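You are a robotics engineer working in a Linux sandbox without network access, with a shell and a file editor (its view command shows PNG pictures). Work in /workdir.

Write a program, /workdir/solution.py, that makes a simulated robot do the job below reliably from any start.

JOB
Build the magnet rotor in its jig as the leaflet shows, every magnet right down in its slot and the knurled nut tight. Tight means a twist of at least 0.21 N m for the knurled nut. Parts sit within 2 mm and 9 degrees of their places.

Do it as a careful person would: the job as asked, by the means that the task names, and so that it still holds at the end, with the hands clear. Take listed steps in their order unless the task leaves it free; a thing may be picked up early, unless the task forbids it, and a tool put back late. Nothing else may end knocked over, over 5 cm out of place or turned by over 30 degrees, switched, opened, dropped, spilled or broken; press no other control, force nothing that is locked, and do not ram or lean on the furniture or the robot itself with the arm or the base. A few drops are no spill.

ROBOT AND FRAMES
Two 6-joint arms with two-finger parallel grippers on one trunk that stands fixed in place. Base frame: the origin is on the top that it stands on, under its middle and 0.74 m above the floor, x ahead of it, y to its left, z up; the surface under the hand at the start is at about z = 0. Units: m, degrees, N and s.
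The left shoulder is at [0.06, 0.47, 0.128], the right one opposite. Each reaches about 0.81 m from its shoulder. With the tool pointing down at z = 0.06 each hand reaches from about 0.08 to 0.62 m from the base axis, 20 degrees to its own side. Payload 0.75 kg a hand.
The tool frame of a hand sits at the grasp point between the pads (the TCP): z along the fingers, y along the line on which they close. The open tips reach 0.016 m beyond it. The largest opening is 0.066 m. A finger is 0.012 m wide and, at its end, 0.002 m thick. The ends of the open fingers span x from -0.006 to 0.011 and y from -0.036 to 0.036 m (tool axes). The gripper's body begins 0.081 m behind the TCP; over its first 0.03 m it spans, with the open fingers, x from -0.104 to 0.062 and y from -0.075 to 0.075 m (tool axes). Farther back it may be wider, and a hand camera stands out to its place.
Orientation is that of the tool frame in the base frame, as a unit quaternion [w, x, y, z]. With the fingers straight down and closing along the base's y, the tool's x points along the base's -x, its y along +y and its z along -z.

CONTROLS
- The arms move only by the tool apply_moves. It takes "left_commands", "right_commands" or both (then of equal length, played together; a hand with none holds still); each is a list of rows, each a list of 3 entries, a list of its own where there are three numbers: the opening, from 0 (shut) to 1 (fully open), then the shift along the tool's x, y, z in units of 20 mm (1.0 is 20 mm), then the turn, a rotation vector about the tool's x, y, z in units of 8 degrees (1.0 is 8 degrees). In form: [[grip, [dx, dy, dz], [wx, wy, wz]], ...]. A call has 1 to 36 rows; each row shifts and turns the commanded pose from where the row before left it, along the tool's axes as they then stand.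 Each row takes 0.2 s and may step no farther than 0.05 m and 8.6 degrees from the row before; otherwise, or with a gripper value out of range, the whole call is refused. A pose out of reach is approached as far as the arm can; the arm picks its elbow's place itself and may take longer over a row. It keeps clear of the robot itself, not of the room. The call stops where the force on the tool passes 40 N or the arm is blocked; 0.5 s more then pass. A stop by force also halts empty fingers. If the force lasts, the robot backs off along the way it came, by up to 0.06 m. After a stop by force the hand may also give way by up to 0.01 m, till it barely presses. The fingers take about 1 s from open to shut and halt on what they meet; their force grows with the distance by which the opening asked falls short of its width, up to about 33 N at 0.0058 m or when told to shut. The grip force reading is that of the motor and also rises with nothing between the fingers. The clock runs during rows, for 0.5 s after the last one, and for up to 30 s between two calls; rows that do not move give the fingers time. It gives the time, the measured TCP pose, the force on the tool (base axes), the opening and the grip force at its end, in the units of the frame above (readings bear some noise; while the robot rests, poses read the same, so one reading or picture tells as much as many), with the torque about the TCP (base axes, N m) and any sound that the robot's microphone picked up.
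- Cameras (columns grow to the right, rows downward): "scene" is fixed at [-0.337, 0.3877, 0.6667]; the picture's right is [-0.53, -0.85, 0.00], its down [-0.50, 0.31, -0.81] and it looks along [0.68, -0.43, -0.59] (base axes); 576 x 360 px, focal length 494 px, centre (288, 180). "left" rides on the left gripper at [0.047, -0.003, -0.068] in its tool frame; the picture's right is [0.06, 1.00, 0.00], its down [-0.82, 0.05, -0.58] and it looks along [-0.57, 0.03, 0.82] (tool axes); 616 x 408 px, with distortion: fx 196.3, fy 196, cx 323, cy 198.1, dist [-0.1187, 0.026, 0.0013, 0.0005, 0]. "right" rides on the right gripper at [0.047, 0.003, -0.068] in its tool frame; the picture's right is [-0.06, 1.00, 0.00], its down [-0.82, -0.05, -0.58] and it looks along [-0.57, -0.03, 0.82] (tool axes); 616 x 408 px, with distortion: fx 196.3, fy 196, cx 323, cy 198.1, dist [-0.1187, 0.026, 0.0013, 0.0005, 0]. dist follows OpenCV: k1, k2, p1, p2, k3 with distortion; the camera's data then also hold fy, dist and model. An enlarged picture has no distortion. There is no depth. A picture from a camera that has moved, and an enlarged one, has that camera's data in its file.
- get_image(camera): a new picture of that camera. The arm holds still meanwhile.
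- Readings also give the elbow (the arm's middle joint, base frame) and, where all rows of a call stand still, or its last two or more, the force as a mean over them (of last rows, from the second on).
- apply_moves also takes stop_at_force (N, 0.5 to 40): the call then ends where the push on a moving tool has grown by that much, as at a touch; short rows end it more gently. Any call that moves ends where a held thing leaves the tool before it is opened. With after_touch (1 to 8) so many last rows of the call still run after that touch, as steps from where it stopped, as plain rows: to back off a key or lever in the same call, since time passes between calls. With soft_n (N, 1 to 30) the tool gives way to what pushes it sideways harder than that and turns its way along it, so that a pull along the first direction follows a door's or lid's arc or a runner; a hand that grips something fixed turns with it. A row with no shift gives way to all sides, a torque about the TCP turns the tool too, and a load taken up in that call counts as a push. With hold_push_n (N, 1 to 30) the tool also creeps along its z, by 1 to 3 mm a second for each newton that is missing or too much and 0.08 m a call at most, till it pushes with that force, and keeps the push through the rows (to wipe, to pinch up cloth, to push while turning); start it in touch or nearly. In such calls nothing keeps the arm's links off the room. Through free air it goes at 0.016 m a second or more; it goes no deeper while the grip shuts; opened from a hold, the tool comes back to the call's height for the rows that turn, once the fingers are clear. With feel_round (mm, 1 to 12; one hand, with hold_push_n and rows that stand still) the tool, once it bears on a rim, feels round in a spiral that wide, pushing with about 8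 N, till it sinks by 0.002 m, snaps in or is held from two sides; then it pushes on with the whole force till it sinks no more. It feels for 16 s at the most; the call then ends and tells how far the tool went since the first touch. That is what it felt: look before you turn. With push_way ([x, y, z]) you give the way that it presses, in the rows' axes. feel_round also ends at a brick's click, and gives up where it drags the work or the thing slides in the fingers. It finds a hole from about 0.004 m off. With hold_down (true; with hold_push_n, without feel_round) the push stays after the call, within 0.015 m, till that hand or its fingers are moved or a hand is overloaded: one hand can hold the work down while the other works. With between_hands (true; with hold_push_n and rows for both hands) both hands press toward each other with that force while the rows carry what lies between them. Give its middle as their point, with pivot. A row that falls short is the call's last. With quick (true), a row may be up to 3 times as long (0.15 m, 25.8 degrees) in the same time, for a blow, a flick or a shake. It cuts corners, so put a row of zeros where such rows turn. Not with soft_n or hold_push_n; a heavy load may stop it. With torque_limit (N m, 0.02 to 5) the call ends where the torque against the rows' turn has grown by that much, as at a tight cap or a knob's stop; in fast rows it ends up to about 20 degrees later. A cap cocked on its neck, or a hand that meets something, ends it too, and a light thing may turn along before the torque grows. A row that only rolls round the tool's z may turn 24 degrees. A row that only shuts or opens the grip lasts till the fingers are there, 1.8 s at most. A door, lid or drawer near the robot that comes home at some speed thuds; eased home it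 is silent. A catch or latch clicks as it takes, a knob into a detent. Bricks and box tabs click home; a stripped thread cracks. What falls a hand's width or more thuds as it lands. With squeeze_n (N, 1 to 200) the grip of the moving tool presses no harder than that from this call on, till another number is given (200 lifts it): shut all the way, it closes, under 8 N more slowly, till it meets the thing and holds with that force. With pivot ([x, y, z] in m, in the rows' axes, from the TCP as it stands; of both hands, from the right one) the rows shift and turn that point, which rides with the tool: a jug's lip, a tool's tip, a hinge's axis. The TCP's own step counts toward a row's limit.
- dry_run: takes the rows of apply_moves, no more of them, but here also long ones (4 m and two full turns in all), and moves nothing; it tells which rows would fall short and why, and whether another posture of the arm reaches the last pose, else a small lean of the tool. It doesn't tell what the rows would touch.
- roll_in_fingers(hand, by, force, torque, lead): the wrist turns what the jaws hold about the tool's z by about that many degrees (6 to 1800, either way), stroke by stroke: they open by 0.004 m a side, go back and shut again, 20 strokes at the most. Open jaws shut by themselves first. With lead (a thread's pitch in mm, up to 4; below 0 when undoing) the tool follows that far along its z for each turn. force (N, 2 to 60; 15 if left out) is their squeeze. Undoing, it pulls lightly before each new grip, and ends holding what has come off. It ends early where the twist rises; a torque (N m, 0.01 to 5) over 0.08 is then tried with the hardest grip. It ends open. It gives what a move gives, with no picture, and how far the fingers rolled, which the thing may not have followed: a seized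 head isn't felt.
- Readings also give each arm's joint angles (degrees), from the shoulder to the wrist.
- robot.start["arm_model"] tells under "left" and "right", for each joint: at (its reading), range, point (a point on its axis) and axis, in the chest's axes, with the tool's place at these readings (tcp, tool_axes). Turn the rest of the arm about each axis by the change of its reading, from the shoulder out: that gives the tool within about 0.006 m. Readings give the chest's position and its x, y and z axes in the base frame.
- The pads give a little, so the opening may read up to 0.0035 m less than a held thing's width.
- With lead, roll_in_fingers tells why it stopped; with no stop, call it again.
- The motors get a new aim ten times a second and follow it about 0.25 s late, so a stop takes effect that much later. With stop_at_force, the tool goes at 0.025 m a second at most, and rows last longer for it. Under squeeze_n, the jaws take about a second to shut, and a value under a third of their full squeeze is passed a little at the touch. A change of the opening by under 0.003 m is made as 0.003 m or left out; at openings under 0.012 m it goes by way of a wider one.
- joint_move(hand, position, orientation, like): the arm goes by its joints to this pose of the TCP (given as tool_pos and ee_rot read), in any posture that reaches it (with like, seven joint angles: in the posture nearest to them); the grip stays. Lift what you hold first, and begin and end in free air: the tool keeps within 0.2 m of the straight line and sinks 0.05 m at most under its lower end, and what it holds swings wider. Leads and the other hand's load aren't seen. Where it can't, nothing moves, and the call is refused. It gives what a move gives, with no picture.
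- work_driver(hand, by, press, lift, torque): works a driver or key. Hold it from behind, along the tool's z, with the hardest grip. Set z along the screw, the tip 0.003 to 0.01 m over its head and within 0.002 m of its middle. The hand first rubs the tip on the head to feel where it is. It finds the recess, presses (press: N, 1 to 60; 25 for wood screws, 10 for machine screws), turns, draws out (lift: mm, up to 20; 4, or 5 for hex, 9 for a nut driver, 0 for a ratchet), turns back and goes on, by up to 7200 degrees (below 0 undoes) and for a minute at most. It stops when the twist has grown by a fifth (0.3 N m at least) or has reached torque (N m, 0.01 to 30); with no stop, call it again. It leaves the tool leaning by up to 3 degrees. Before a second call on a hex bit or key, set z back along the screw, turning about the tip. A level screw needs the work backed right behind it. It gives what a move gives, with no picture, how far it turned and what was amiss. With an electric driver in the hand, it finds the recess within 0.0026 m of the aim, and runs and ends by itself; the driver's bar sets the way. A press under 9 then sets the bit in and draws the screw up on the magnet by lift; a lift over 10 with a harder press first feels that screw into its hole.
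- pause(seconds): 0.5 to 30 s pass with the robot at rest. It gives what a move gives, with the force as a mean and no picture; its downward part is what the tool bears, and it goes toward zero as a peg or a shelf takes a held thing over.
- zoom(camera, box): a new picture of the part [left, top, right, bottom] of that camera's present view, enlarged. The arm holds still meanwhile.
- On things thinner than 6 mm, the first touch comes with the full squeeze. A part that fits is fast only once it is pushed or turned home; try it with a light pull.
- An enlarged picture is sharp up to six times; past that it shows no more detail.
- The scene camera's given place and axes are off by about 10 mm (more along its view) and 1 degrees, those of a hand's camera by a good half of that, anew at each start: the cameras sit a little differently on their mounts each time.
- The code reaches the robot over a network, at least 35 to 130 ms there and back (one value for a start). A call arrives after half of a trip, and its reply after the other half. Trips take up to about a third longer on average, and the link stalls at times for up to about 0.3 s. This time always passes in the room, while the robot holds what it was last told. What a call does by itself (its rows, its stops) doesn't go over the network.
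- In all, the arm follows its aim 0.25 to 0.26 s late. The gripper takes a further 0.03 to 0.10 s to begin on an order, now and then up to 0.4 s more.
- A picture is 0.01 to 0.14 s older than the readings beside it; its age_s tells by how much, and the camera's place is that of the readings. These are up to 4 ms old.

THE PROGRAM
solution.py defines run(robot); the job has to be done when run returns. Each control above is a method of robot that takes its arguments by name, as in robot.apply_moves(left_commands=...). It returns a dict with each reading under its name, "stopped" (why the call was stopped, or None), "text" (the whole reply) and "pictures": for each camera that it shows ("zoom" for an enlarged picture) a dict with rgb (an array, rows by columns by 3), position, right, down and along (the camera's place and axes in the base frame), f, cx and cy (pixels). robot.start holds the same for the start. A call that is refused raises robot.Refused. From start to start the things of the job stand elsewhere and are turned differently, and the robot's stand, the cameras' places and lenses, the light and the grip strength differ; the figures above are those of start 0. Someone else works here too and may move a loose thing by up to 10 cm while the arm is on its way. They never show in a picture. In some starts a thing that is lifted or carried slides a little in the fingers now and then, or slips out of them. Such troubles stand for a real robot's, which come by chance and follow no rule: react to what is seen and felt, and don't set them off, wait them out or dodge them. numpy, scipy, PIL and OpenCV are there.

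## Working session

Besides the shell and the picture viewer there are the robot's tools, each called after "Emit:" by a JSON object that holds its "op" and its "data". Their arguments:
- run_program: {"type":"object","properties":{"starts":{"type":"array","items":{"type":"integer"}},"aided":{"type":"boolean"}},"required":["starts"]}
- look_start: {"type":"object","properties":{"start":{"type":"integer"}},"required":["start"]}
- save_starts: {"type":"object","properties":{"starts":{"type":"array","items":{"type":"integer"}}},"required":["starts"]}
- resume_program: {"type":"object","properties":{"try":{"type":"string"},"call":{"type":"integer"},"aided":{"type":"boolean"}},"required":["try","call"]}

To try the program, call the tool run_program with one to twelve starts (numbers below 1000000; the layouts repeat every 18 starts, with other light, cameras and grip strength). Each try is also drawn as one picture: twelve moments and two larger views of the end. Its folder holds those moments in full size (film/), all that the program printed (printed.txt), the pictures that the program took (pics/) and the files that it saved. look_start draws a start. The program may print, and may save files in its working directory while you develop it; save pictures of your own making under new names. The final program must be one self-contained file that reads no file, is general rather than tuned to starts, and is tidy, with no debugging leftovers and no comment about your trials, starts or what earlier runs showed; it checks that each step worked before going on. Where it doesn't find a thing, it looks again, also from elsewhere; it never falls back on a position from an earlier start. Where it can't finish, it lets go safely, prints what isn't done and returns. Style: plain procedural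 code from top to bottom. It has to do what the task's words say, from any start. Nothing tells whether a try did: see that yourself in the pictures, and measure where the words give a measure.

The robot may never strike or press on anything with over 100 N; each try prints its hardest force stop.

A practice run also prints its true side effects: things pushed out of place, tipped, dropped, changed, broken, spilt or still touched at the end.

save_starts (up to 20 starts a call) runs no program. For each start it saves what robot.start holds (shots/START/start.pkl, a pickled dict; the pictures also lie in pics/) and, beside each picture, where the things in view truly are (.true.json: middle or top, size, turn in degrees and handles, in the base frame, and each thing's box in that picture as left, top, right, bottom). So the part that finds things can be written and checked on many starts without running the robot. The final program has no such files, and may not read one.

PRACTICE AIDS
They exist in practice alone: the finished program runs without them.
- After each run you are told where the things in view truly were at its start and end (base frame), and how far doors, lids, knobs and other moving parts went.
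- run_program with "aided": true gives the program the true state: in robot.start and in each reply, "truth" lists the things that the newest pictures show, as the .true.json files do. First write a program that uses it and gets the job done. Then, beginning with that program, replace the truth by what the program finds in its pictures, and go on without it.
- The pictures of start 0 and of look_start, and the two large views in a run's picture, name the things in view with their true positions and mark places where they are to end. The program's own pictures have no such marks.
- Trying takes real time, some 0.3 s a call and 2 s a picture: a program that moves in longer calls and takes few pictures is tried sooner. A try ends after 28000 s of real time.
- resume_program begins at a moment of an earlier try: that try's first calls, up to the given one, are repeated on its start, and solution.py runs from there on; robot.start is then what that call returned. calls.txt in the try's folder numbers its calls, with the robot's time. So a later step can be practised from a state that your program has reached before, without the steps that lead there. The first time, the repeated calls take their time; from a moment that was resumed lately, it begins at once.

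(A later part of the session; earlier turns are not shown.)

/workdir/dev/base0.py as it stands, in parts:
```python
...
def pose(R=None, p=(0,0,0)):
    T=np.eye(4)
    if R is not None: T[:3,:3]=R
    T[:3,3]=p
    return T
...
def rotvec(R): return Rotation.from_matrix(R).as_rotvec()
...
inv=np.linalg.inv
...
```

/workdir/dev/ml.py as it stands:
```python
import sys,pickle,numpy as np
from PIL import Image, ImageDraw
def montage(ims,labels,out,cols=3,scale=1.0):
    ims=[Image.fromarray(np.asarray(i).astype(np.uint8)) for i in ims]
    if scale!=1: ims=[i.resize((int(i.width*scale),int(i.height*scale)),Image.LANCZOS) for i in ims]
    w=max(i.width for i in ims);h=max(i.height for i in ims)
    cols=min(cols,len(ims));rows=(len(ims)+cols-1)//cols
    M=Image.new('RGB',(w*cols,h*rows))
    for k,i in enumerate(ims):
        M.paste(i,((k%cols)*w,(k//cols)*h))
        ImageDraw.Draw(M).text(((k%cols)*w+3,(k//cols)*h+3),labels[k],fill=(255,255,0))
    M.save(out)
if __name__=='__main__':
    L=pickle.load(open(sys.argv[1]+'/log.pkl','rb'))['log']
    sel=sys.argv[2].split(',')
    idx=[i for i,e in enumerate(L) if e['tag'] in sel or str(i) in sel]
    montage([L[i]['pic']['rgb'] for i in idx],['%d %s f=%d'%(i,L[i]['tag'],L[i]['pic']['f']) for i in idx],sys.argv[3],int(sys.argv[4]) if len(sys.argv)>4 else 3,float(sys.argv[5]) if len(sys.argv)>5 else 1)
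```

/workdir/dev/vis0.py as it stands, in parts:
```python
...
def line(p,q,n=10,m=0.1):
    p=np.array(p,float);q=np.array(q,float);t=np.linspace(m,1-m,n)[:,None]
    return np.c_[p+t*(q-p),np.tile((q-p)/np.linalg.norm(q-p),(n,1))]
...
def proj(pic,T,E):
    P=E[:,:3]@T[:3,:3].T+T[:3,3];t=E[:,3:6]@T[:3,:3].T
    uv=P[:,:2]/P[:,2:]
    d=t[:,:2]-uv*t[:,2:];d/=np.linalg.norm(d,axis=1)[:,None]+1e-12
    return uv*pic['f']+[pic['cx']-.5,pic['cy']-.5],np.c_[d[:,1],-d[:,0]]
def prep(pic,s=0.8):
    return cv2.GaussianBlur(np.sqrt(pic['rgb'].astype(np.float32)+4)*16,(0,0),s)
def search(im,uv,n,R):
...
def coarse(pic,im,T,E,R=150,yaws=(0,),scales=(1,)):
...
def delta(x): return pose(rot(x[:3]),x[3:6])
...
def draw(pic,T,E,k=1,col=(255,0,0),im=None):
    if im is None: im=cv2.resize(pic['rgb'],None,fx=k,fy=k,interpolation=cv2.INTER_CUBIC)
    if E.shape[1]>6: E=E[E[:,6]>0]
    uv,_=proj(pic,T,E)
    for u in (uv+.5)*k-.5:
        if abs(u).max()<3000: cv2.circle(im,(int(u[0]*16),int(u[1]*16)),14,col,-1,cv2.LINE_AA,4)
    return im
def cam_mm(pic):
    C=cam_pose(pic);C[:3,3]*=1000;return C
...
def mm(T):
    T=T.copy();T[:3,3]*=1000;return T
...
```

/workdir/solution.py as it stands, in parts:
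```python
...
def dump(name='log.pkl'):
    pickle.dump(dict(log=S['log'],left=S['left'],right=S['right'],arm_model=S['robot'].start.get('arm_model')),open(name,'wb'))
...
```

```bash
cd /workdir; cat > dev/meas4.py <<'E'
from vis0 import *
from ml import montage
import vis0
np.set_printoptions(linewidth=200,suppress=True,formatter={'float':'{:7.2f}'.format})
def fing(p,w):
    E=[]
    for s in(-1,1):
        y=w/2+p['y0'];A=np.array([p['a'],y,p['z']]);B=np.array([-p['a'],y,p['z']]);C=A+[0,p['t'],0]
        e=np.vstack([line(A,B,30),line(B,B+np.array([p['bx'],p['by'],-1])*22,40,.05),line(C,C+np.array([p['cx'],p['cy'],-1])*16,40,.05),line(A,C,4,.3)])
        E.append(e*[1,s,1,1,s,1])
    return np.vstack(E)
par=dict(a=6,y0=0,z=10,t=2,bx=-.3,by=.05,cx=.4,cy=.3)
def corners(pic):
    im=pic['rgb'].astype(float);m=((im[...,1]<90)&(im[...,1]-im[...,0]<22)).astype(np.uint8)
    cs=cv2.findContours(m,cv2.RETR_EXTERNAL,cv2.CHAIN_APPROX_NONE)[0];c=max(cs,key=cv2.contourArea)
    return cv2.approxPolyDP(c,1.5,True)[:,0]
D=pickle.load(open('../runs/005_start0/log.pkl','rb'));L=D['log'];M=mm(D['left']['mount'])
for i in(1,2,4,5,7,8):
    p=L[i]['pic'];c=corners(p);c=c[(c[:,0]>2)&(c[:,0]<613)&(c[:,1]>2)&(c[:,1]<300)]
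    d=np.c_[(c+.5-[p['cx'],p['cy']])/p['f'],np.ones(len(c))]@(inv(mm(L[i]['pose']))@cam_mm(p))[:3,:3].T
    print(i,L[i]['read']['left_gripper_width'],c.tolist());print((d/d[:,2:]).round(4).tolist())
print(M)
E
cd dev; python3 meas4.py
```

```text
1 0.0661 [[294, 38], [275, 36], [314, 151]]
[[-0.3957, -0.396, 1.0], [-0.3947, -0.416, 1.0], [-0.5311, -0.3962, 1.0]]
2 0.0661 [[378, 48], [340, 158], [608, 107], [604, 109], [601, 105], [586, 101], [584, 102], [588, 105], [586, 107], [584, 104], [580, 104], [580, 101], [583, 100], [561, 94], [566, 97], [562, 101], [561, 99], [558, 101], [555, 97], [558, 94], [554, 93], [557, 94], [555, 97], [553, 95], [549, 96], [548, 94], [552, 92], [548, 94], [543, 89], [538, 92], [544, 91], [547, 93], [545, 95], [541, 94], [537, 98], [539, 101], [535, 107], [532, 105], [535, 102], [532, 100], [534, 96], [538, 95], [535, 92], [531, 95], [532, 99], [529, 99], [530, 102], [528, 104], [525, 102], [528, 101], [524, 102], [522, 99], [526, 95], [524, 94], [522, 95], [524, 97], [520, 97], [513, 102], [511, 97], [514, 95], [511, 94], [505, 102], [502, 100], [502, 96], [504, 94], [506, 98], [506, 94], [503, 92], [502, 94], [500, 91], [497, 92], [492, 87], [491, 89], [489, 85], [489, 92], [492, 94], [493, 89], [495, 94], [499, 95], [500, 92], [502, 94], [501, 98], [503, 99], [500, 100], [487, 92], [484, 93], [449, 77], [451, 76], [443, 75], [385, 49], [392, 48]]
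[[-0.4063, 0.5053, 1.0], [-0.5411, 0.5047, 1.0], [-0.4597, 0.7815, 1.0], [-0.4624, 0.7782, 1.0], [-0.4578, 0.7727, 1.0], [-0.454, 0.754, 1.0], [-0.4553, 0.7523, 1.0], [-0.4587, 0.7584, 1.0], [-0.4612, 0.7572, 1.0], [-0.4577, 0.7534, 1.0], [-0.458, 0.749, 1.0], [-0.4544, 0.7474, 1.0], [-0.453, 0.7502, 1.0], [-0.4474, 0.7229, 1.0], [-0.4506, 0.73, 1.0], [-0.4556, 0.7276, 1.0], [-0.4533, 0.7255, 1.0], [-0.4559, 0.7232, 1.0], [-0.4513, 0.7179, 1.0], [-0.4476, 0.7197, 1.0], [-0.4467, 0.7148, 1.0], [-0.4476, 0.7186, 1.0], [-0.4513, 0.7179, 1.0], [-0.4491, 0.7147, 1.0], [-0.4505, 0.7108, 1.0], [-0.4482, 0.7087, 1.0], [-0.4456, 0.7121, 1.0], [-0.4482, 0.7087, 1.0], [-0.4427, 0.7007, 1.0], [-0.4465, 0.6968, 1.0], [-0.445, 0.7028, 1.0], [-0.4471, 0.7071, 1.0], [-0.4496, 0.7059, 1.0], [-0.4487, 0.701, 1.0], [-0.4537, 0.6986, 1.0], [-0.4571, 0.7023, 1.0], [-0.4645, 0.7009, 1.0], [-0.4623, 0.6966, 1.0], [-0.4586, 0.6984, 1.0], [-0.4564, 0.6941, 1.0], [-0.4515, 0.6943, 1.0], [-0.4501, 0.6982, 1.0], [-0.4467, 0.6935, 1.0], [-0.4505, 0.6906, 1.0], [-0.4552, 0.6936, 1.0], [-0.4554, 0.6903, 1.0], [-0.4589, 0.6929, 1.0], [-0.4614, 0.6917, 1.0], [-0.4592, 0.6874, 1.0], [-0.4578, 0.6902, 1.0], [-0.4593, 0.6863, 1.0], [-0.4558, 0.6826, 1.0], [-0.4508, 0.6851, 1.0], [-0.4498, 0.6824, 1.0], [-0.4511, 0.6807, 1.0], [-0.4533, 0.6839, 1.0], [-0.4536, 0.6795, 1.0], [-0.46, 0.6742, 1.0], [-0.4542, 0.6696, 1.0], [-0.4516, 0.6719, 1.0], [-0.4506, 0.6682, 1.0], [-0.4605, 0.6654, 1.0], [-0.4584, 0.6611, 1.0], [-0.4536, 0.6593, 1.0], [-0.4511, 0.6605, 1.0], [-0.4557, 0.6646, 1.0], [-0.451, 0.6627, 1.0], [-0.4488, 0.6585, 1.0], [-0.4512, 0.6583, 1.0], [-0.4478, 0.6547, 1.0], [-0.4492, 0.6519, 1.0], [-0.4436, 0.6441, 1.0], [-0.4461, 0.644, 1.0], [-0.4415, 0.64, 1.0], [-0.4497, 0.6432, 1.0], [-0.4519, 0.6474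, 1.0], [-0.4459, 0.6462, 1.0], [-0.4517, 0.6506, 1.0], [-0.4526, 0.6555, 1.0], [-0.449, 0.6552, 1.0], [-0.4512, 0.6583, 1.0], [-0.456, 0.6591, 1.0], [-0.4571, 0.6618, 1.0], [-0.4585, 0.6589, 1.0], [-0.4499, 0.641, 1.0], [-0.4512, 0.6381, 1.0], [-0.4348, 0.593, 1.0], [-0.4335, 0.5947, 1.0], [-0.4329, 0.5856, 1.0], [-0.407, 0.5132, 1.0], [-0.4054, 0.5202, 1.0]]
4 0.04 [[306, 34], [301, 35], [297, 33], [296, 35], [294, 32], [287, 32], [315, 151]]
[[-0.3969, -0.2187, 1.0], [-0.3983, -0.2241, 1.0], [-0.3963, -0.2281, 1.0], [-0.3986, -0.2293, 1.0], [-0.3954, -0.2311, 1.0], [-0.3959, -0.2385, 1.0], [-0.5345, -0.2188, 1.0]]
5 0.04 [[362, 43], [355, 65], [334, 158], [383, 45]]
[[-0.4037, 0.3296, 1.0], [-0.4288, 0.3277, 1.0], [-0.5426, 0.3288, 1.0], [-0.4046, 0.3522, 1.0]]
7 0.0199 [[318, 34], [307, 45], [304, 44], [306, 46], [302, 47], [301, 50], [297, 44], [301, 43], [300, 39], [297, 39], [298, 43], [295, 45], [295, 41], [289, 39], [292, 38], [292, 35], [289, 38], [289, 42], [282, 38], [283, 42], [276, 39], [278, 40], [277, 42], [272, 40], [268, 44], [267, 42], [318, 151]]
[[-0.3974, -0.0829, 1.0], [-0.4102, -0.0944, 1.0], [-0.4093, -0.0976, 1.0], [-0.4113, -0.0955, 1.0], [-0.4127, -0.0997, 1.0], [-0.4161, -0.1008, 1.0], [-0.4097, -0.1049, 1.0], [-0.4083, -0.1007, 1.0], [-0.404, -0.1017, 1.0], [-0.4042, -0.1049, 1.0], [-0.4085, -0.1039, 1.0], [-0.4109, -0.107, 1.0], [-0.4065, -0.107, 1.0], [-0.4047, -0.1132, 1.0], [-0.4034, -0.1101, 1.0], [-0.4001, -0.11, 1.0], [-0.4036, -0.1132, 1.0], [-0.408, -0.1133, 1.0], [-0.404, -0.1205, 1.0], [-0.4083, -0.1196, 1.0], [-0.4055, -0.1268, 1.0], [-0.4065, -0.1247, 1.0], [-0.4087, -0.1258, 1.0], [-0.4068, -0.131, 1.0], [-0.4115, -0.1353, 1.0], [-0.4093, -0.1363, 1.0], [-0.5348, -0.0828, 1.0]]
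8 0.0199 [[349, 43], [330, 155], [440, 70], [426, 67], [407, 58], [400, 67], [397, 61], [402, 61], [404, 57], [398, 60], [397, 55], [394, 53], [390, 54], [391, 56], [397, 56], [396, 64], [393, 59], [389, 61], [391, 62], [390, 64], [394, 64], [393, 66], [387, 66], [386, 68], [385, 64], [380, 64], [379, 67], [377, 65], [380, 60], [377, 65], [375, 61], [374, 63]]
[[-0.4031, 0.1918, 1.0], [-0.5374, 0.1904, 1.0], [-0.4277, 0.2938, 1.0], [-0.4252, 0.2781, 1.0], [-0.4162, 0.256, 1.0], [-0.4269, 0.2504, 1.0], [-0.4202, 0.2459, 1.0], [-0.4199, 0.2513, 1.0], [-0.4153, 0.2526, 1.0], [-0.4191, 0.2468, 1.0], [-0.4135, 0.2447, 1.0], [-0.4114, 0.2411, 1.0], [-0.4128, 0.2371, 1.0], [-0.415, 0.2386, 1.0], [-0.4146, 0.2449, 1.0], [-0.4237, 0.2455, 1.0], [-0.4182, 0.2413, 1.0], [-0.4207, 0.2374, 1.0], [-0.4218, 0.2397, 1.0], [-0.4241, 0.2391, 1.0], [-0.4238, 0.2433, 1.0], [-0.4262, 0.2427, 1.0], [-0.4265, 0.2363, 1.0], [-0.4289, 0.2356, 1.0], [-0.4244, 0.2337, 1.0], [-0.4247, 0.2284, 1.0], [-0.4282, 0.2279, 1.0], [-0.426, 0.2254, 1.0], [-0.4202, 0.2276, 1.0], [-0.426, 0.2254, 1.0], [-0.4216, 0.2225, 1.0], [-0.424, 0.2218, 1.0]]
[[   0.06   -0.82   -0.57   47.04]
 [   1.00    0.05    0.03   -3.34]
 [  -0.00   -0.57    0.82  -68.65]
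 [   0.00    0.00    0.00    1.00]]
```

```bash
cd /workdir; cat > dev/meas4.py <<'E'
from vis0 import *
from ml import montage
np.set_printoptions(linewidth=200,suppress=True,formatter={'float':'{:7.2f}'.format})
def fing(p,w):
    E=[]
    for s in(-1,1):
        y=w/2+p['y0'];A=np.array([p['a'],y,0]);B=np.array([-p['a'],y,0]);C=A+[0,p['t'],0]
        e=np.vstack([line(A,B,30),line(B,B+np.array([p['bx'],p['by'],-1])*22,40,.05),line(C,C+np.array([p['cx'],p['cy'],-1])*12,40,.05),line(A,C,4,.3)])
        E.append(e*[1,s,1,1,s,1])
    return np.vstack(E)
P0=dict(a=4.95,y0=0,t=1.6,bx=-.3,by=.05,cx=.4,cy=.3)
ims=[]
for run,h,corr in(('005_start0','left',None),('005_start0','right',None),('009_start1','left',[.15,.33,.31,-1.15,-6.44,5.22]),('009_start1','right',[-.21,.02,.1,-1.06,1.39,-.62])):
    D=pickle.load(open('../runs/%s/log.pkl'%run,'rb'));L=[e for e in D['log'] if e['tag'] in('tip','fing') and e['h']==h and e['read'][h+'_gripper_width']>.004];M=mm(D[h]['mount'])
    e=L[0];p=e['pic'];par=dict(P0)
    T=coarse(p,prep(p),inv(M)@pose(None,[3,0,10]),fing(par,66.1),scales=np.arange(.85,1.15,.01),yaws=(-1,0,1),R=90)
    K=list(par)
    for R in(20,14,10,8,6,4,3,2,2):
        obs=[]
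        for e in L:
            w=e['read'][h+'_gripper_width']*1000;uv,n=proj(e['pic'],T,fing(par,w));off,ok,b=search(prep(e['pic']),uv,n,R);obs.append((e['pic'],w,uv+off[:,None]*n,n,ok))
        def res(x):
            q={k:par[k]+x[6+i] for i,k in enumerate(K)}
            return np.concatenate([((proj(p,T@delta(x),fing(q,w))[0]-tg)*n).sum(1)[ok] for p,w,tg,n,ok in obs]+[x[:3]*30,x[6:]*1])
        s=least_squares(res,np.zeros(6+len(K)),loss='cauchy',f_scale=R/5,x_scale='jac',max_nfev=15);T=T@delta(s.x);par={k:par[k]+s.x[6+i] for i,k in enumerate(K)}
    P0=par
    print(run,h,np.median(abs(s.fun)).round(3),{k:round(float(v),3) for k,v in par.items()})
    F=M@T;print('  tips in tool (nominal mount)',np.degrees(rotvec(F[:3,:3])),F[:3,3],'camera in tip frame',inv(T)[:3,3])
    if corr:F=M@delta(np.r_[np.radians(corr[:3]),corr[3:]])@T;print('  tips in tool (bundle mount)',np.degrees(rotvec(F[:3,:3])),F[:3,3])
    ims+=[draw(e['pic'],T,fing(par,e['read'][h+'_gripper_width']*1000)) for e in L[:2]+L[-1:]]
montage(ims,['']*20,'../m1.png',3,.6)
E
cd dev; python3 meas4.py
```

```text
005_start0 left 0.195 {'a': 5.029, 'y0': -0.04, 't': 1.854, 'bx': -0.358, 'by': 0.1, 'cx': 0.19, 'cy': 0.464}
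  tips in tool (nominal mount) [  -0.33   -0.15    0.51] [  12.64    0.69    4.89] camera in tip frame [  34.18   -3.91  -73.66]
005_start0 right 0.204 {'a': 5.111, 'y0': -0.038, 't': 1.445, 'bx': -0.339, 'by': 0.102, 'cx': 0.227, 'cy': 0.449}
  tips in tool (nominal mount) [  -0.35    2.39   -0.44] [   1.81    8.86    8.18] camera in tip frame [  47.52   -3.43  -74.77]
009_start1 left 0.299 {'a': 4.683, 'y0': 1.993, 't': -0.495, 'bx': -0.475, 'by': -0.009, 'cx': 0.181, 'cy': 0.53}
  tips in tool (nominal mount) [  -8.14   -3.07   -2.07] [   3.34    2.78    1.71] camera in tip frame [  39.97    6.01  -72.38]
  tips in tool (bundle mount) [  -8.58   -2.91   -1.99] [   5.75    1.99    9.77]
009_start1 right 0.252 {'a': 5.098, 'y0': -0.117, 't': 1.531, 'bx': -0.346, 'by': 0.101, 'cx': 0.211, 'cy': 0.468}
  tips in tool (nominal mount) [   0.22    1.54    0.04] [   5.25    0.02   18.02] camera in tip frame [  44.82    1.39  -85.70]
  tips in tool (bundle mount) [   0.16    1.33    0.11] [   4.21   -1.04   16.56]
```

View /workdir/m1.png

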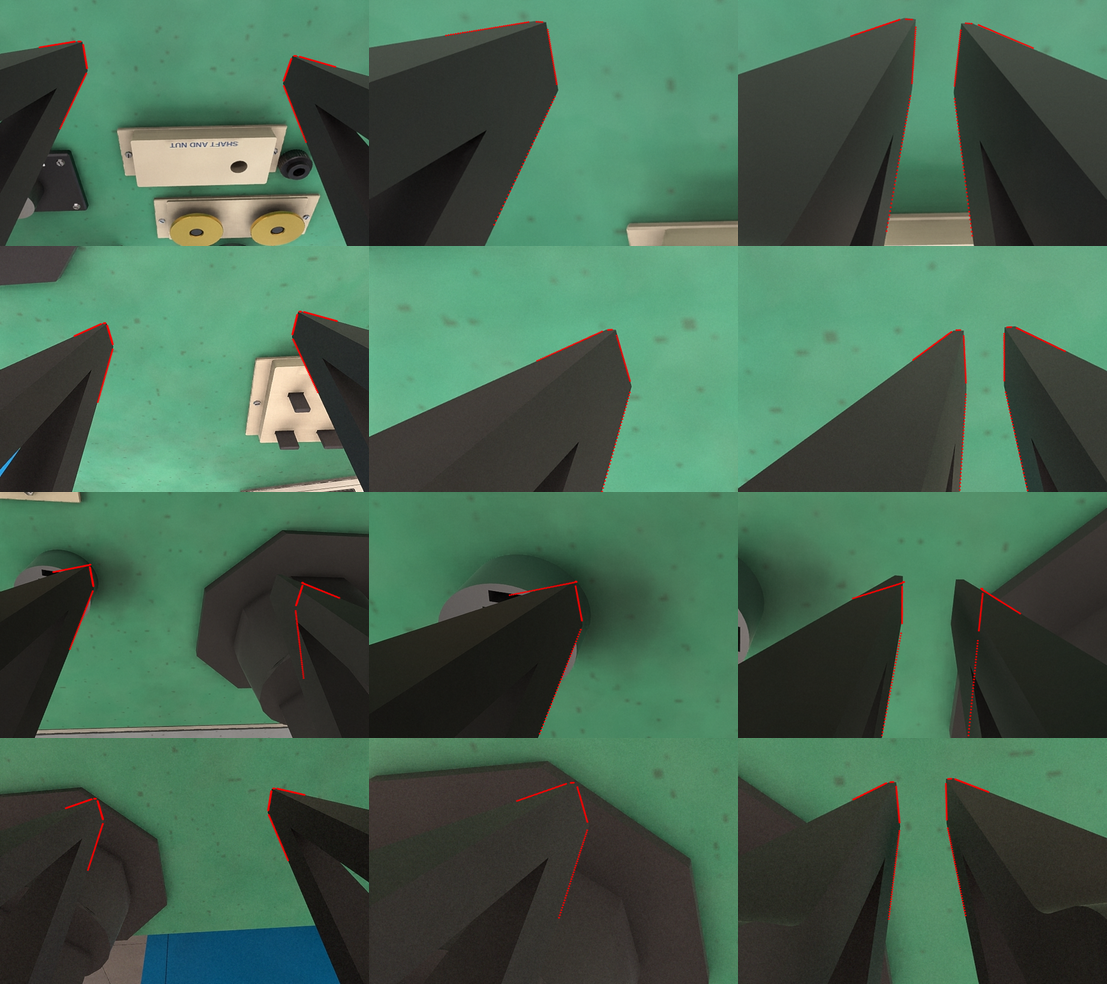

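```bash
cd /workdir; cat dev/exp5.py; cat runs/008_start0/printed.txt | cut -c1-250; cat dev/exp4.py; cat runs/007_start0/printed.txt | cut -c1-220 | head -70
```

```text
def run(robot):
    np.set_printoptions(linewidth=200,suppress=True,formatter={'float':'{:6.2f}'.format})
    init(robot);h='left'
    for k in('left','right'):S[k]['ch']=chain(robot.start['arm_model'][k])
    jmove('right',pose(DOWN,[0.2,-0.33,0.2]))
    T0=pose(Rz(30)@DOWN,[0.29,0.1,0.15])
    def show(tag):
        print('%-14s'%tag,(S[h]['pose'][:3,3]-T0[:3,3])*1000,np.degrees(rotvec(S[h]['pose'][:3,:3]@T0[:3,:3].T)))
    def raw(rows): note(robot.apply_moves(left_commands=rows))
    def bounce(): raw([[1,[0,0,-1],[0,0,0]]]*2+[[1,[0,0,1],[0,0,0]]]*2+[[1,[0,0,0],[0,0,0]]])
    for name,row,n in(('none',[1,[0,0,0],[0,0,0]],1),('dx.002',[1,[.002,0,0],[0,0,0]],4),('dx.0074',[1,[.0074,0,0],[0,0,0]],3),('wz.002',[1,[0,0,0],[0,0,.002]],3),('wz.005',[1,[0,0,0],[0,0,.005]],3),('wz.0005',[1,[0,0,0],[0,0,.0005]],5)):
        jmove(h,sh(T0,[0,0,40]));move(h,T0);bounce();show('before')
        for i in range(n): raw([row]*36)
        bounce();show(name);print('   expected',np.array(row[1])*36*n*20,np.array(row[2])*36*n*8)
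    jmove(h,sh(T0,[0,0,40]));move(h,T0);bounce();show('before')
    # out and back with turn: closes exactly if the shift comes before the turn
    R=Rz(8);d=np.array([1.,0,0])
    raw([[1,d.tolist(),[0,0,1]],[1,(-R.T@d).tolist(),[0,0,-1]]]*5);bounce();show('order')
before         [  0.40   1.40  -4.30] [  0.55   0.15  -0.20]
none           [  0.70   1.80  -4.50] [  0.63   0.29  -0.09]
   expected [0 0 0] [0 0 0]
before         [  1.20   0.00  -0.60] [  0.30   0.20  -0.09]
dx.002         [  0.50  -0.20  -4.40] [  0.72   0.43  -0.20]
   expected [  5.76   0.00   0.00] [0 0 0]
before         [ -0.60   0.90  -7.00] [  0.91   0.60  -0.20]
dx.0074        [ -9.00  -4.70  -5.80] [  0.91   0.60  -0.20]
   expected [ 15.98   0.00   0.00] [0 0 0]
before         [ -0.90   0.90  -5.70] [  1.02   0.63  -0.09]
wz.002         [ -0.50   0.30  -5.60] [  0.94   0.49  -2.09]
   expected [0 0 0] [  0.00   0.00   1.73]
before         [  2.10  -1.60  -1.90] [  0.41   0.23  -0.20]
wz.005         [ -0.70   1.10  -6.90] [  1.21   0.80  -4.12]
   expected [0 0 0] [  0.00   0.00   4.32]
before         [ -0.60   1.60  -9.70] [  1.24   0.69   0.02]
wz.0005        [ -0.50   1.00  -8.50] [  0.97   0.38  -0.09]
   expected [0 0 0] [  0.00   0.00   0.72]
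before         [ -0.40   0.50  -6.20] [  0.97   0.38  -0.09]
order          [ -0.20   0.60  -6.30] [  0.97   0.38  -0.09]
def run(robot):
    np.set_printoptions(linewidth=200,suppress=True,formatter={'float':'{:6.2f}'.format})
    init(robot);h='left'
    for k in('left','right'):S[k]['ch']=chain(robot.start['arm_model'][k])
    jmove('right',pose(DOWN,[0.2,-0.33,0.2]))
    T0=pose(DOWN,[0.29,0.05,0.115])
    jmove(h,sh(T0,[0,0,60]));move(h,T0,still=2)
    def show(tag):
        print('%-8s'%tag,(S[h]['pose'][:3,3]-S[h]['cmd'][:3,3])*1000,qcmd(h)-qread(h),np.array(S['last'][h+'_joint angles'])[[0,1,3,4,5,6]],S['last'].get(h+'_mean force'))
    show('t0')
    for i in range(6):
        note(robot.pause(seconds=3));show('pause')
    for i in range(4):
        move(h,sh(S[h]['cmd'],[-0.08*34,0,0]),nmin=34,still=2);show('tiny')
    move(h,[sh(T0,[0,0,40]),T0],still=2);show('back')
    A=np.array([.35,0,1.3,.6,1.2,1.0])
    for k in range(6):
        c=qcmd(h);qmove(h,[c+A*(1-i/14)*(-1)**i for i in range(14)]+[c]*3);show('dither')
    for k in range(3):
        move(h,[sh(T0,[0,0,40]),T0],still=2);show('back')
    for k in range(2):
        jmove(h,sh(T0,[0,0,60]));move(h,T0,still=2);show('jm')
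    for k in range(6):
        move(h,[sh(T0,[0,0,40]),T0],step=0.005,still=2);show('slow')
    for k in range(8):
        move(h,T0,still=2);show('still')
t0       [  1.30   1.20  -4.50] [  0.24  -0.50  -0.06  -0.08  -0.01   0.37] [ 61.10  26.40  75.20   0.10  79.00  60.80] [1.22, -1.16, 3.29]
pause    [  1.00   1.40  -5.70] [  0.20  -0.56  -0.20  -0.02   0.09   0.43] [ 61.10  26.40  75.30   0.10  79.00  60.80] [0.71, -0.97, 3.06]
pause    [  0.80   1.60  -6.50] [  0.16  -0.61  -0.28   0.03   0.12   0.39] [ 61.10  26.50  75.40   0.10  78.90  60.80] [0.06, -0.07, 2.22]
pause    [  0.60   1.80  -7.20] [  0.19  -0.62  -0.39  -0.07   0.19   0.44] [ 61.10  26.50  75.40   0.10  78.90  60.80] [-0.22, 0.68, 1.66]
pause    [  0.50   1.80  -7.70] [  0.16  -0.71  -0.35  -0.01   0.14   0.39] [ 61.10  26.60  75.50   0.10  78.90  60.80] [-0.6, 0.98, 1.29]
pause    [  0.50   1.70  -8.30] [  0.16  -0.75  -0.40  -0.01   0.22   0.39] [ 61.10  26.60  75.50   0.10  78.90  60.80] [-0.6, 1.4, 0.88]
pause    [  0.50   1.70  -8.70] [  0.20  -0.81  -0.38  -0.11   0.21   0.45] [ 61.10  26.70  75.50   0.10  78.90  60.80] [-0.51, 1.19, 0.91]
tiny     [ -0.38   1.20  -9.70] [  0.05  -1.11  -0.09  -0.06  -0.13   0.29] [ 61.50  26.70  75.70   0.10  78.90  61.20] [2.57, -4.13, 1.52]
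tiny     [ -1.56   2.20 -12.90] [  0.00  -1.26  -0.49  -0.10   0.00   0.25] [ 61.90  26.70  76.40   0.10  78.80  61.60] [3.07, -5.29, 0.79]
tiny     [ -1.94   1.50 -13.90] [ -0.06  -1.50  -0.29  -0.16  -0.11   0.21] [ 62.20  26.60  76.70   0.10  78.60  61.90] [0.82, -2.07, -0.44]
tiny     [ -1.92   1.60 -15.70] [ -0.09  -1.72  -0.30  -0.07  -0.08   0.15] [ 62.50  26.40  77.30   0.10  78.30  62.20] [2.04, -4.11, -0.19]
back     [ -1.60   0.50  -4.60] [ -0.11  -0.53  -0.04  -0.07  -0.26   0.02] [ 61.40  26.40  75.20   0.10  79.30  61.20] [1.62, -3.32, 2.92]
dither   [ -3.60   1.60  -8.90] [ -0.28  -0.58  -0.80  -0.01   0.20  -0.28] [ 61.60  26.40  75.90   0.00  78.90  61.50] [0.89, -1.52, 1.74]
dither   [ -3.50   1.80  -9.30] [ -0.28  -0.64  -0.78   0.04   0.14  -0.18] [ 61.50  26.50  76.00   0.00  78.90  61.40] [1.95, -3.28, 1.54]
dither   [ -3.40   2.30  -9.10] [ -0.29  -0.51  -0.95   0.15   0.23  -0.20] [ 61.60  26.50  76.00  -0.10  78.90  61.50] [-3.0, 5.76, -1.75]
dither   [ -3.50   2.40 -10.20] [ -0.29  -0.54  -1.12   0.15   0.44  -0.21] [ 61.60  26.50  76.20  -0.10  78.70  61.40] [-1.24, 2.17, -1.11]
dither   [ -4.60   1.60 -10.60] [ -0.35  -0.60  -1.10  -0.12   0.47  -0.32] [ 61.60  26.50  76.20   0.10  78.70  61.60] [-2.63, 4.06, -0.9]
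dither   [ -4.40   1.90 -11.60] [ -0.37  -0.64  -1.23   0.04   0.59  -0.27] [ 61.70  26.50  76.40   0.00  78.40  61.50] [0.34, -0.53, -0.09]
back     [ -4.20   1.10  -8.50] [ -0.40  -0.66  -0.59   0.04  -0.03  -0.29] [ 61.70  26.50  75.80   0.00  79.10  61.50] [2.43, -4.82, 2.43]
back     [ -4.30  -0.80  -4.70] [ -0.55  -0.61   0.07   0.13  -0.43  -0.46] [ 61.80  26.50  75.10   0.00  79.40  61.70] [2.1, -3.93, 2.68]
back     [ -4.10  -1.80  -2.10] [ -0.57  -0.63   0.62   0.08  -0.85  -0.47] [ 61.80  26.50  74.60   0.00  79.90  61.70] [1.63, -3.23, 2.97]
jm       [ -1.30   1.60  -4.20] [ -0.06  -0.67   0.27   0.05  -0.88  -0.19] [ 61.30  26.50  75.00   0.00  79.80  61.30] [2.13, -4.57, 2.35]
jm       [ -0.70   1.80  -4.90] [ -0.01  -0.61   0.04   0.09  -0.55  -0.03] [ 61.30  26.40  75.20   0.00  79.50  61.20] [1.6, -3.72, 2.63]
slow     [ -0.10   0.70  -3.30] [  0.04  -0.66   0.43  -0.02  -0.69   0.15] [ 61.30  26.50  74.80   0.00  79.60  61.20] [1.17, -2.64, 3.18]
slow     [ -0.50   1.00  -4.60] [  0.01  -0.62   0.11  -0.02  -0.41   0.13] [ 61.30  26.50  75.10   0.00  79.40  61.20] [1.97, -2.94, 3.07]
slow     [ -0.70   1.00  -5.00] [ -0.01  -0.62   0.03  -0.02  -0.33   0.11] [ 61.30  26.50  75.10   0.00  79.30  61.20] [1.84, -3.04, 3.2]
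slow     [  0.00   0.20  -3.10] [ -0.00  -0.64   0.43   0.03  -0.56   0.11] [ 61.30  26.50  74.70   0.00  79.60  61.20] [1.52, -2.75, 3.29]
slow     [ -0.70   0.70  -4.80] [ -0.03  -0.66   0.14  -0.02  -0.40   0.09] [ 61.30  26.50  75.00   0.00  79.40  61.20] [1.11, -1.92, 2.39]
slow     [ -0.20   0.40  -3.90] [ -0.03  -0.69   0.36   0.09  -0.54   0.06] [ 61.30  26.50  74.80   0.00  79.50  61.20] [0.99, -2.63, 3.49]
still    [ -0.30   0.50  -4.20] [  0.00  -0.71   0.34  -0.02  -0.55   0.12] [ 61.30  26.50  74.90   0.00  79.50  61.20] [1.38, -2.25, 3.21]
still    [ -0.20   0.60  -4.60] [  0.02  -0.72   0.27  -0.02  -0.48   0.14] [ 61.30  26.50  74.90   0.00  79.50  61.20] [1.0, -2.11, 2.56]
still    [ -0.30   0.80  -4.90] [ -0.00  -0.76   0.28   0.04  -0.54   0.10] [ 61.30  26.60  75.00   0.00  79.40  61.20] [1.0, -1.61, 2.35]
still    [ -0.30   0.90  -5.30] [  0.00  -0.76   0.20   0.04  -0.46   0.11] [ 61.30  26.60  75.00   0.00  79.40  61.20] [0.6, -1.1, 1.89]
still    [ -0.30   1.00  -5.60] [  0.01  -0.75   0.13   0.04  -0.40   0.12] [ 61.30  26.60  75.00   0.00  79.40  61.20] [0.21, -0.62, 1.94]
still    [ -0.30   1.00  -5.80] [ -0.06  -0.79   0.16   0.20  -0.43   0.02] [ 61.30  26.60  75.10   0.00  79.40  61.20] [0.06, -0.54, 1.89]
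still    [ -0.50   1.50  -6.20] [ -0.05  -0.70  -0.07   0.20  -0.30   0.03] [ 61.30  26.60  75.10   0.00  79.40  61.20] [0.17, -0.38, 1.75]
still    [ -0.50   1.60  -6.40] [  0.00  -0.73  -0.06   0.10  -0.33   0.10] [ 61.30  26.60  75.10   0.00  79.40  61.20] [0.12, 0.01, 1.77]
```

```bash
mkdir -p /workdir/dev/s; cd /workdir/dev/s; cat > a_geom.py <<'E'
"""Build the magnet rotor in its jig.

Lengths are in mm and angles in degrees, except for joint angles (radians).
Poses are 4 x 4 matrices. The hand cameras measure every part by fitting its
edges; the arms' readings are corrected by a calibration made on the jig.
"""
import cv2
import numpy as np
from numpy.linalg import inv, norm
from scipy.optimize import least_squares
from scipy.spatial.transform import Rotation

STATE = {}
ARMS = {}


# ---------------------------------------------------------------- geometry

def pose(turn=None, place=(0, 0, 0)):
    T = np.eye(4)
    if turn is not None:
        T[:3, :3] = turn
    T[:3, 3] = place
    return T


def rot(vector):
    return cv2.Rodrigues(np.array(vector, float))[0]


def rotvec(R):
    return Rotation.from_matrix(R[:3, :3]).as_rotvec()


def rx(angle):
    return pose(rot([np.radians(angle), 0, 0]))


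def ry(angle):
    return pose(rot([0, np.radians(angle), 0]))


def rz(angle):
    return pose(rot([0, 0, np.radians(angle)]))


def at(x=0, y=0, z=0):
    return pose(None, (x, y, z))


def twist(x):
    return pose(rot(x[:3]), x[3:6])


def apply(T, points):
    return np.asarray(points, float) @ T[:3, :3].T + T[:3, 3]


def unit(v):
    return np.asarray(v, float) / (norm(v) + 1e-12)


def angle_between(a, b):
    return np.degrees(np.arccos(np.clip(unit(a) @ unit(b), -1, 1)))


def turn_size(A, B):
    return np.degrees(norm(rotvec(inv(A) @ B)))


def nearest_turn(R):
    u, _, v = np.linalg.svd(np.array(R, float))
    return u @ v


def turn_onto(a, b):
    """The smallest turn that takes direction a to direction b."""
    return pose(rot(unit(np.cross(a, b)) * np.radians(angle_between(a, b))))


def between(A, B, share):
    R = A[:3, :3] @ rot(rotvec(inv(A) @ B) * share)
    return pose(R, A[:3, 3] + share * (B[:3, 3] - A[:3, 3]))


def heading(T):
    return np.degrees(np.arctan2(T[1, 0], T[0, 0]))


E
cat > b_arm.py <<'E'
# ---------------------------------------------------------------- the arms

JOINTS = [0, 1, 3, 4, 5, 6]
DOWN = ry(180)
TIP = np.array([3.5, 0, 15.5])


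def quaternion_pose(place, quaternion):
    w, x, y, z = quaternion
    return pose(Rotation.from_quat([x, y, z, w]).as_matrix(), 1000 * np.array(place))


def picture_pose(picture):
    axes = np.array([picture["right"], picture["down"], picture["along"]]).T
    return pose(nearest_turn(axes), 1000 * np.array(picture["position"]))


def forward(arm, q):
    """The tool pose that the motors read at joint angles q, and its Jacobian."""
    T, axes, points = arm["chest"], [], []
    for point, axis, change in zip(arm["points"], arm["axes"], q - arm["zero"]):
        axes.append(T[:3, :3] @ axis)
        points.append(apply(T, point))
        R = rot(axis * change)
        T = T @ pose(R, point - R @ point)
    T = T @ arm["tool"]
    return T, np.vstack([np.transpose(axes), np.cross(axes, T[:3, 3] - np.array(points)).T])


def pose_error(goal, T):
    return np.r_[rotvec(goal[:3, :3] @ T[:3, :3].T), goal[:3, 3] - T[:3, 3]]


def inverse(arm, goal, q):
    """Joint angles near q for a read pose, or None where it is out of reach."""
    weight = np.array([200, 200, 200, 1, 1, 1.0])
    for _ in range(25):
        T, J = forward(arm, q)
        error, J = pose_error(goal, T) * weight, J * weight[:, None]
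        if norm(error) < 0.005:
            return q
        step = np.linalg.solve(J.T @ J + np.eye(6), J.T @ error)
        q = q + step / max(1, abs(step).max() / 0.5)
    return None


def note(reply):
    """Take over the readings of a reply."""
    STATE["reply"] = reply
    for hand, arm in ARMS.items():
        arm["read"] = quaternion_pose(reply[hand + "_tool_pos"], reply[hand + "_ee_rot"])
        q = np.radians(reply[hand + "_joint angles"])[JOINTS]
        T, J = forward(arm, q)
        weight = np.array([1000, 1000, 1000, 20, 20, 20.0])
        J = J * weight[:, None]
        error = pose_error(arm["read"], T) * weight
        arm["q"] = q + np.linalg.solve(J.T @ J + 1000 ** 2 * np.eye(6), J.T @ error)
        arm["width"] = 1000 * reply[hand + "_gripper_width"]
    return reply


def set_up(robot):
    start = robot.start
    STATE["robot"] = robot
    for hand in ("left", "right"):
        model, picture = start["arm_model"][hand], start["pictures"][hand]
        read = quaternion_pose(start[hand + "_tool_pos"], start[hand + "_ee_rot"])
        ARMS[hand] = dict(
            hand=hand,
            chest=pose(nearest_turn(np.transpose(start["chest axes"])),
                       1000 * np.array(start["chest position"])),
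            points=1000 * np.array(model["point"])[JOINTS],
            axes=[unit(model["axis"][j]) for j in JOINTS],
            zero=np.radians(model["at"])[JOINTS],
            limits=np.radians(model["range"])[JOINTS],
            tool=pose(nearest_turn(np.transpose(model["tool_axes"])), 1000 * np.array(model["tcp"])),
            lens={key: picture[key] for key in ("f", "fy", "cx", "cy", "dist")},
            size=picture["rgb"].shape[1::-1],
            mount=inv(read) @ picture_pose(picture),
            base=np.eye(4), offsets=np.zeros(6), command=read, grip=1.0)
    note(start)


def rows_through(arm, commands):
    """Rows that lead through read poses, rounded as the robot rounds them."""
    rows, T = [], arm["command"]
    for goal in commands:
        first, step = T, inv(T) @ goal
        count = int(max(1, np.ceil(norm(step[:3, 3]) / 40), np.ceil(turn_size(T, goal) / 8.2)))
        for i in range(count):
            step = inv(T) @ between(first, goal, (i + 1) / count)
            shift = np.round(step[:3, 3], 1)
            turn = np.round(np.degrees(rotvec(step)) / 0.04) * 0.04
            T = T @ pose(rot(np.radians(turn)), shift)
            rows.append(([float(arm["grip"]), (shift / 20).tolist(), (turn / 8).tolist()], T))
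    return rows


def send(arm, commands, **options):
    """Play read poses; False if the robot stopped on the way."""
    rows = rows_through(arm, commands)
    for i in range(0, len(rows), 36):
        part = rows[i:i + 36]
        reply = note(STATE["robot"].apply_moves(
            **{arm["hand"] + "_commands": [row for row, _ in part]}, **options))
        arm["command"] = part[-1][1]
        if reply["stopped"]:
            arm["command"] = arm["read"]
            return False
    return True


def joint_move(arm, T):
    x, y, z, w = Rotation.from_matrix(T[:3, :3]).as_quat()
    note(STATE["robot"].joint_move(hand=arm["hand"], position=(T[:3, 3] / 1000).tolist(),
                                   orientation=[w, x, y, z]))
    arm["command"] = T


E
cat > ../exp7.py <<'E'
import pickle
def run(robot):
    np.set_printoptions(linewidth=200,suppress=True,formatter={'float':'{:6.2f}'.format})
    set_up(robot);log=[];rs=np.random.RandomState(0)
    L,R=ARMS['left'],ARMS['right']
    joint_move(R,at(200,-330,200)@DOWN);print(STATE['reply']['text'])
    for arm,T0 in((L,at(280,60,140)@DOWN),(R,at(280,60,140)@rx(25)@DOWN)):
        joint_move(arm,T0)
        def go(qs,tag):
            t0=STATE['reply']['time'];q0=arm['q'].copy();c0=inverse(arm,arm['command'],q0)
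            ok=send(arm,[forward(arm,q)[0] for q in qs]);r=STATE['reply'];h=arm['hand']
            log.append(dict(h=h,tag=tag,t0=t0,t=r['time'],q0=q0,c0=c0,qs=np.array(qs),q=arm['q'].copy(),c=inverse(arm,arm['command'],q0),f=r.get(h+'_mean force'),m=r[h+'_moment'],p=arm['read'][:3,3].copy(),J=forward(arm,q0)[1]))
        c=inverse(arm,T0,arm['q']);band=np.radians([.15,1,.55,.1,.55,.4])
        for i in range(5):go([c]*20,'rest')
        print(np.degrees(c-arm['q']));sag=c-arm['q'];q0=arm['q'].copy()
        for n in(1,3):
          for i in range(40):
            sg=np.sign(q0-arm['q']+rs.randn(6)*band*.3);P=sg*band*rs.uniform(.3,1.8,6)
            go([arm['q']+sag+P]*n+[arm['q']+sag]*0,'step%d'%n)
            go([arm['q']+sag],'centre')
        joint_move(arm,at(200,330*(1 if arm is L else -1),200)@DOWN)
    pickle.dump(log,open('log.pkl','wb'))
E
cat a_geom.py b_arm.py ../exp7.py > /workdir/solution.py
```

```text
(no output)
```

Emit:
{"op": "run_program", "data": {"starts": [0,18]}}

```text
start 0: the program ran to its end; ended at 359 s after 335 calls; force stops 0; side effects: none; picture: runs/010_start0/film.png
truly, at the start (base frame, m): rotor shaft middle [0.216, -0.08, 0.042], turned -101.0 degrees; brass end plate middle [0.35, 0.309, 0.018], turned -90.0 degrees; brass end plate middle [0.35, 0.221, 0.018], turned -90.0 degrees; slotted rotor core middle [0.436, 0.269, 0.015], turned -115.0 degrees; wide magnet middle [0.343, -0.109, 0.019], turned -90.0 degrees; wide magnet middle [0.343, -0.153, 0.019], turned -90.0 degrees; wide magnet middle [0.343, -0.197, 0.019], turned -90.0 degrees; wide magnet middle [0.343, -0.241, 0.019], turned -90.0 degrees; narrow magnet middle [0.283, -0.109, 0.019], turned -90.0 degrees; narrow magnet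 middle [0.283, -0.153, 0.019], turned -90.0 degrees; narrow magnet middle [0.283, -0.197, 0.019], turned -90.0 degrees; narrow magnet middle [0.283, -0.241, 0.019], turned -90.0 degrees; knurled nut middle [0.266, 0.314, 0.008], turned 48.0 degrees; leaflet middle [0.552, -0.047, 0.133], turned -74.0 degrees
truly, at the end (base frame, m): rotor shaft middle [0.216, -0.08, 0.042], turned -101.0 degrees; brass end plate middle [0.35, 0.309, 0.018], turned -90.0 degrees; brass end plate middle [0.35, 0.221, 0.018], turned -90.0 degrees; slotted rotor core middle [0.436, 0.269, 0.015], turned -115.0 degrees; wide magnet middle [0.343, -0.109, 0.019], turned -90.0 degrees; wide magnet middle [0.343, -0.153, 0.019], turned -90.0 degrees; wide magnet middle [0.343, -0.197, 0.019], turned -90.0 degrees; wide magnet middle [0.343, -0.241, 0.019], turned -90.0 degrees; narrow magnet middle [0.283, -0.109, 0.019], turned -90.0 degrees; narrow magnet middle [0.283, -0.153, 0.019], turned -90.0 degrees; narrow magnet middle [0.283, -0.197, 0.019], turned -90.0 degrees; narrow magnet middle [0.283, -0.241, 0.019], turned -90.0 degrees; knurled nut middle [0.266, 0.314, 0.008], turned 48.0 degrees
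time: 1.8
left_tool_pos: [0.3689, 0.1984, 0.2193]
left_ee_rot: [-0.003, 0.001, 1.0, 0.004]
left_ft_force: [-3.2, 2.1, -3.5]
left_moment: [-0.15, -0.16, -0.02]
left_gripper_width: 0.0661
left_grip_force: 0.0
left_joint angles: [41.4, 10.6, 0.0, 78.0, -0.1, 92.0, 41.3]
left_elbow: [0.1451, 0.3949, 0.412]
right_tool_pos: [0.2004, -0.3282, 0.1971]
right_ee_rot: [-0.008, -0.001, 1.0, -0.008]
right_ft_force: [4.2, 5.3, 4.5]
right_moment: [-0.1, 0.2, 0.05]
right_gripper_width: 0.0661
right_grip_force: 0.0
right_joint angles: [45.2, -29.3, 0.0, 123.5, 0.1, 87.1, 45.1]
right_elbow: [-0.0071, -0.5369, 0.4192]
chest position: [-0.0, 0.0, 0.1281]
chest axes: [[1.0, 0.0, 0.0], [0.0, 1.0, 0.0], [0.0, 0.0, 1.0]]
[  0.03  -0.55  -0.42  -0.06   0.01   0.19]
[  0.01  -0.72  -0.27   0.26  -0.35   0.25]

start 18: the program ran to its end; ended at 355 s after 335 calls; force stops 0; side effects: none; picture: runs/010_start18/film.png
truly, at the start (base frame, m): rotor shaft middle [0.216, -0.08, 0.042], turned -101.0 degrees; brass end plate middle [0.35, 0.309, 0.018], turned -90.0 degrees; brass end plate middle [0.35, 0.221, 0.018], turned -90.0 degrees; slotted rotor core middle [0.436, 0.269, 0.015], turned -115.0 degrees; wide magnet middle [0.343, -0.109, 0.019], turned -90.0 degrees; wide magnet middle [0.343, -0.153, 0.019], turned -90.0 degrees; wide magnet middle [0.343, -0.197, 0.019], turned -90.0 degrees; wide magnet middle [0.343, -0.241, 0.019], turned -90.0 degrees; narrow magnet middle [0.283, -0.109, 0.019], turned -90.0 degrees; narrow magnet middle [0.283, -0.153, 0.019], turned -90.0 degrees; narrow magnet middle [0.283, -0.197, 0.019], turned -90.0 degrees; narrow magnet middle [0.283, -0.241, 0.019], turned -90.0 degrees; knurled nut middle [0.266, 0.314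, 0.008], turned 48.0 degrees; leaflet middle [0.552, -0.047, 0.133], turned -74.0 degrees
truly, at the end (base frame, m): rotor shaft middle [0.216, -0.08, 0.042], turned -101.0 degrees; brass end plate middle [0.35, 0.309, 0.018], turned -90.0 degrees; brass end plate middle [0.35, 0.221, 0.018], turned -90.0 degrees; slotted rotor core middle [0.436, 0.269, 0.015], turned -115.0 degrees; wide magnet middle [0.343, -0.109, 0.019], turned -90.0 degrees; wide magnet middle [0.343, -0.153, 0.019], turned -90.0 degrees; wide magnet middle [0.343, -0.197, 0.019], turned -90.0 degrees; wide magnet middle [0.343, -0.241, 0.019], turned -90.0 degrees; narrow magnet middle [0.283, -0.109, 0.019], turned -90.0 degrees; narrow magnet middle [0.283, -0.153, 0.019], turned -90.0 degrees; narrow magnet middle [0.283, -0.197, 0.019], turned -90.0 degrees; narrow magnet middle [0.283, -0.241, 0.019], turned -90.0 degrees; knurled nut middle [0.266, 0.314, 0.008], turned 48.0 degrees
time: 2.0
left_tool_pos: [0.3126, 0.167, 0.2492]
left_ee_rot: [-0.004, 0.001, 1.0, 0.004]
left_ft_force: [-1.7, 1.5, -1.1]
left_moment: [-0.03, 0.03, -0.04]
left_gripper_width: 0.066
left_grip_force: 0.0
left_joint angles: [50.2, 7.6, 0.0, 76.4, 0.0, 96.7, 50.1]
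left_elbow: [0.123, 0.394, 0.4179]
right_tool_pos: [0.2009, -0.3281, 0.1968]
right_ee_rot: [-0.008, 0.0, 1.0, -0.008]
right_ft_force: [4.4, 5.1, 3.1]
right_moment: [-0.2, 0.14, -0.04]
right_gripper_width: 0.066
right_grip_force: 0.1
right_joint angles: [45.2, -29.2, 0.0, 123.5, 0.1, 87.1, 45.1]
right_elbow: [-0.0073, -0.537, 0.419]
chest position: [-0.0001, -0.0001, 0.1281]
chest axes: [[1.0, 0.0, 0.0], [0.0, 1.0, 0.0], [0.0, 0.0, 1.0]]
[  0.02  -0.59  -0.33   0.14  -0.03   0.17]
[  0.06  -0.60  -0.56   0.03   0.09   0.18]
```

```bash
cd /workdir; cat > dev/an7.py <<'E'
import pickle,numpy as np,sys
import matplotlib;matplotlib.use('Agg');import matplotlib.pyplot as plt
fig,ax=plt.subplots(4,6,figsize=(19,11));k=0
for run in sys.argv[1:]:
  L=pickle.load(open(run+'/log.pkl','rb'))
  for h in('left','right'):
    E=[e for e in L if e['h']==h]
    for tag,col in(('step1','r'),('step3','b')):
        I=[i for i,e in enumerate(E) if e['tag']==tag]
        u=np.degrees([E[i]['c']-E[i]['q0'] for i in I]);d=np.degrees([E[i+1]['q']-E[i]['q0'] for i in I])
        for j in range(6):ax[k,j].plot(u[:,j],d[:,j],col+'.');ax[k,j].grid(True);ax[k,j].set_title('%s %s j%d'%(run[-6:],h,j))
    k+=1
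plt.tight_layout();plt.savefig('m1.png',dpi=90)
E
python3 dev/an7.py runs/010_start0 runs/010_start18
```

```text
Traceback (most recent call last):
  File "/workdir/dev/an7.py", line 2, in <module>
    import matplotlib;matplotlib.use('Agg');import matplotlib.pyplot as plt
    ^^^^^^^^^^^^^^^^^
ModuleNotFoundError: No module named 'matplotlib'
```

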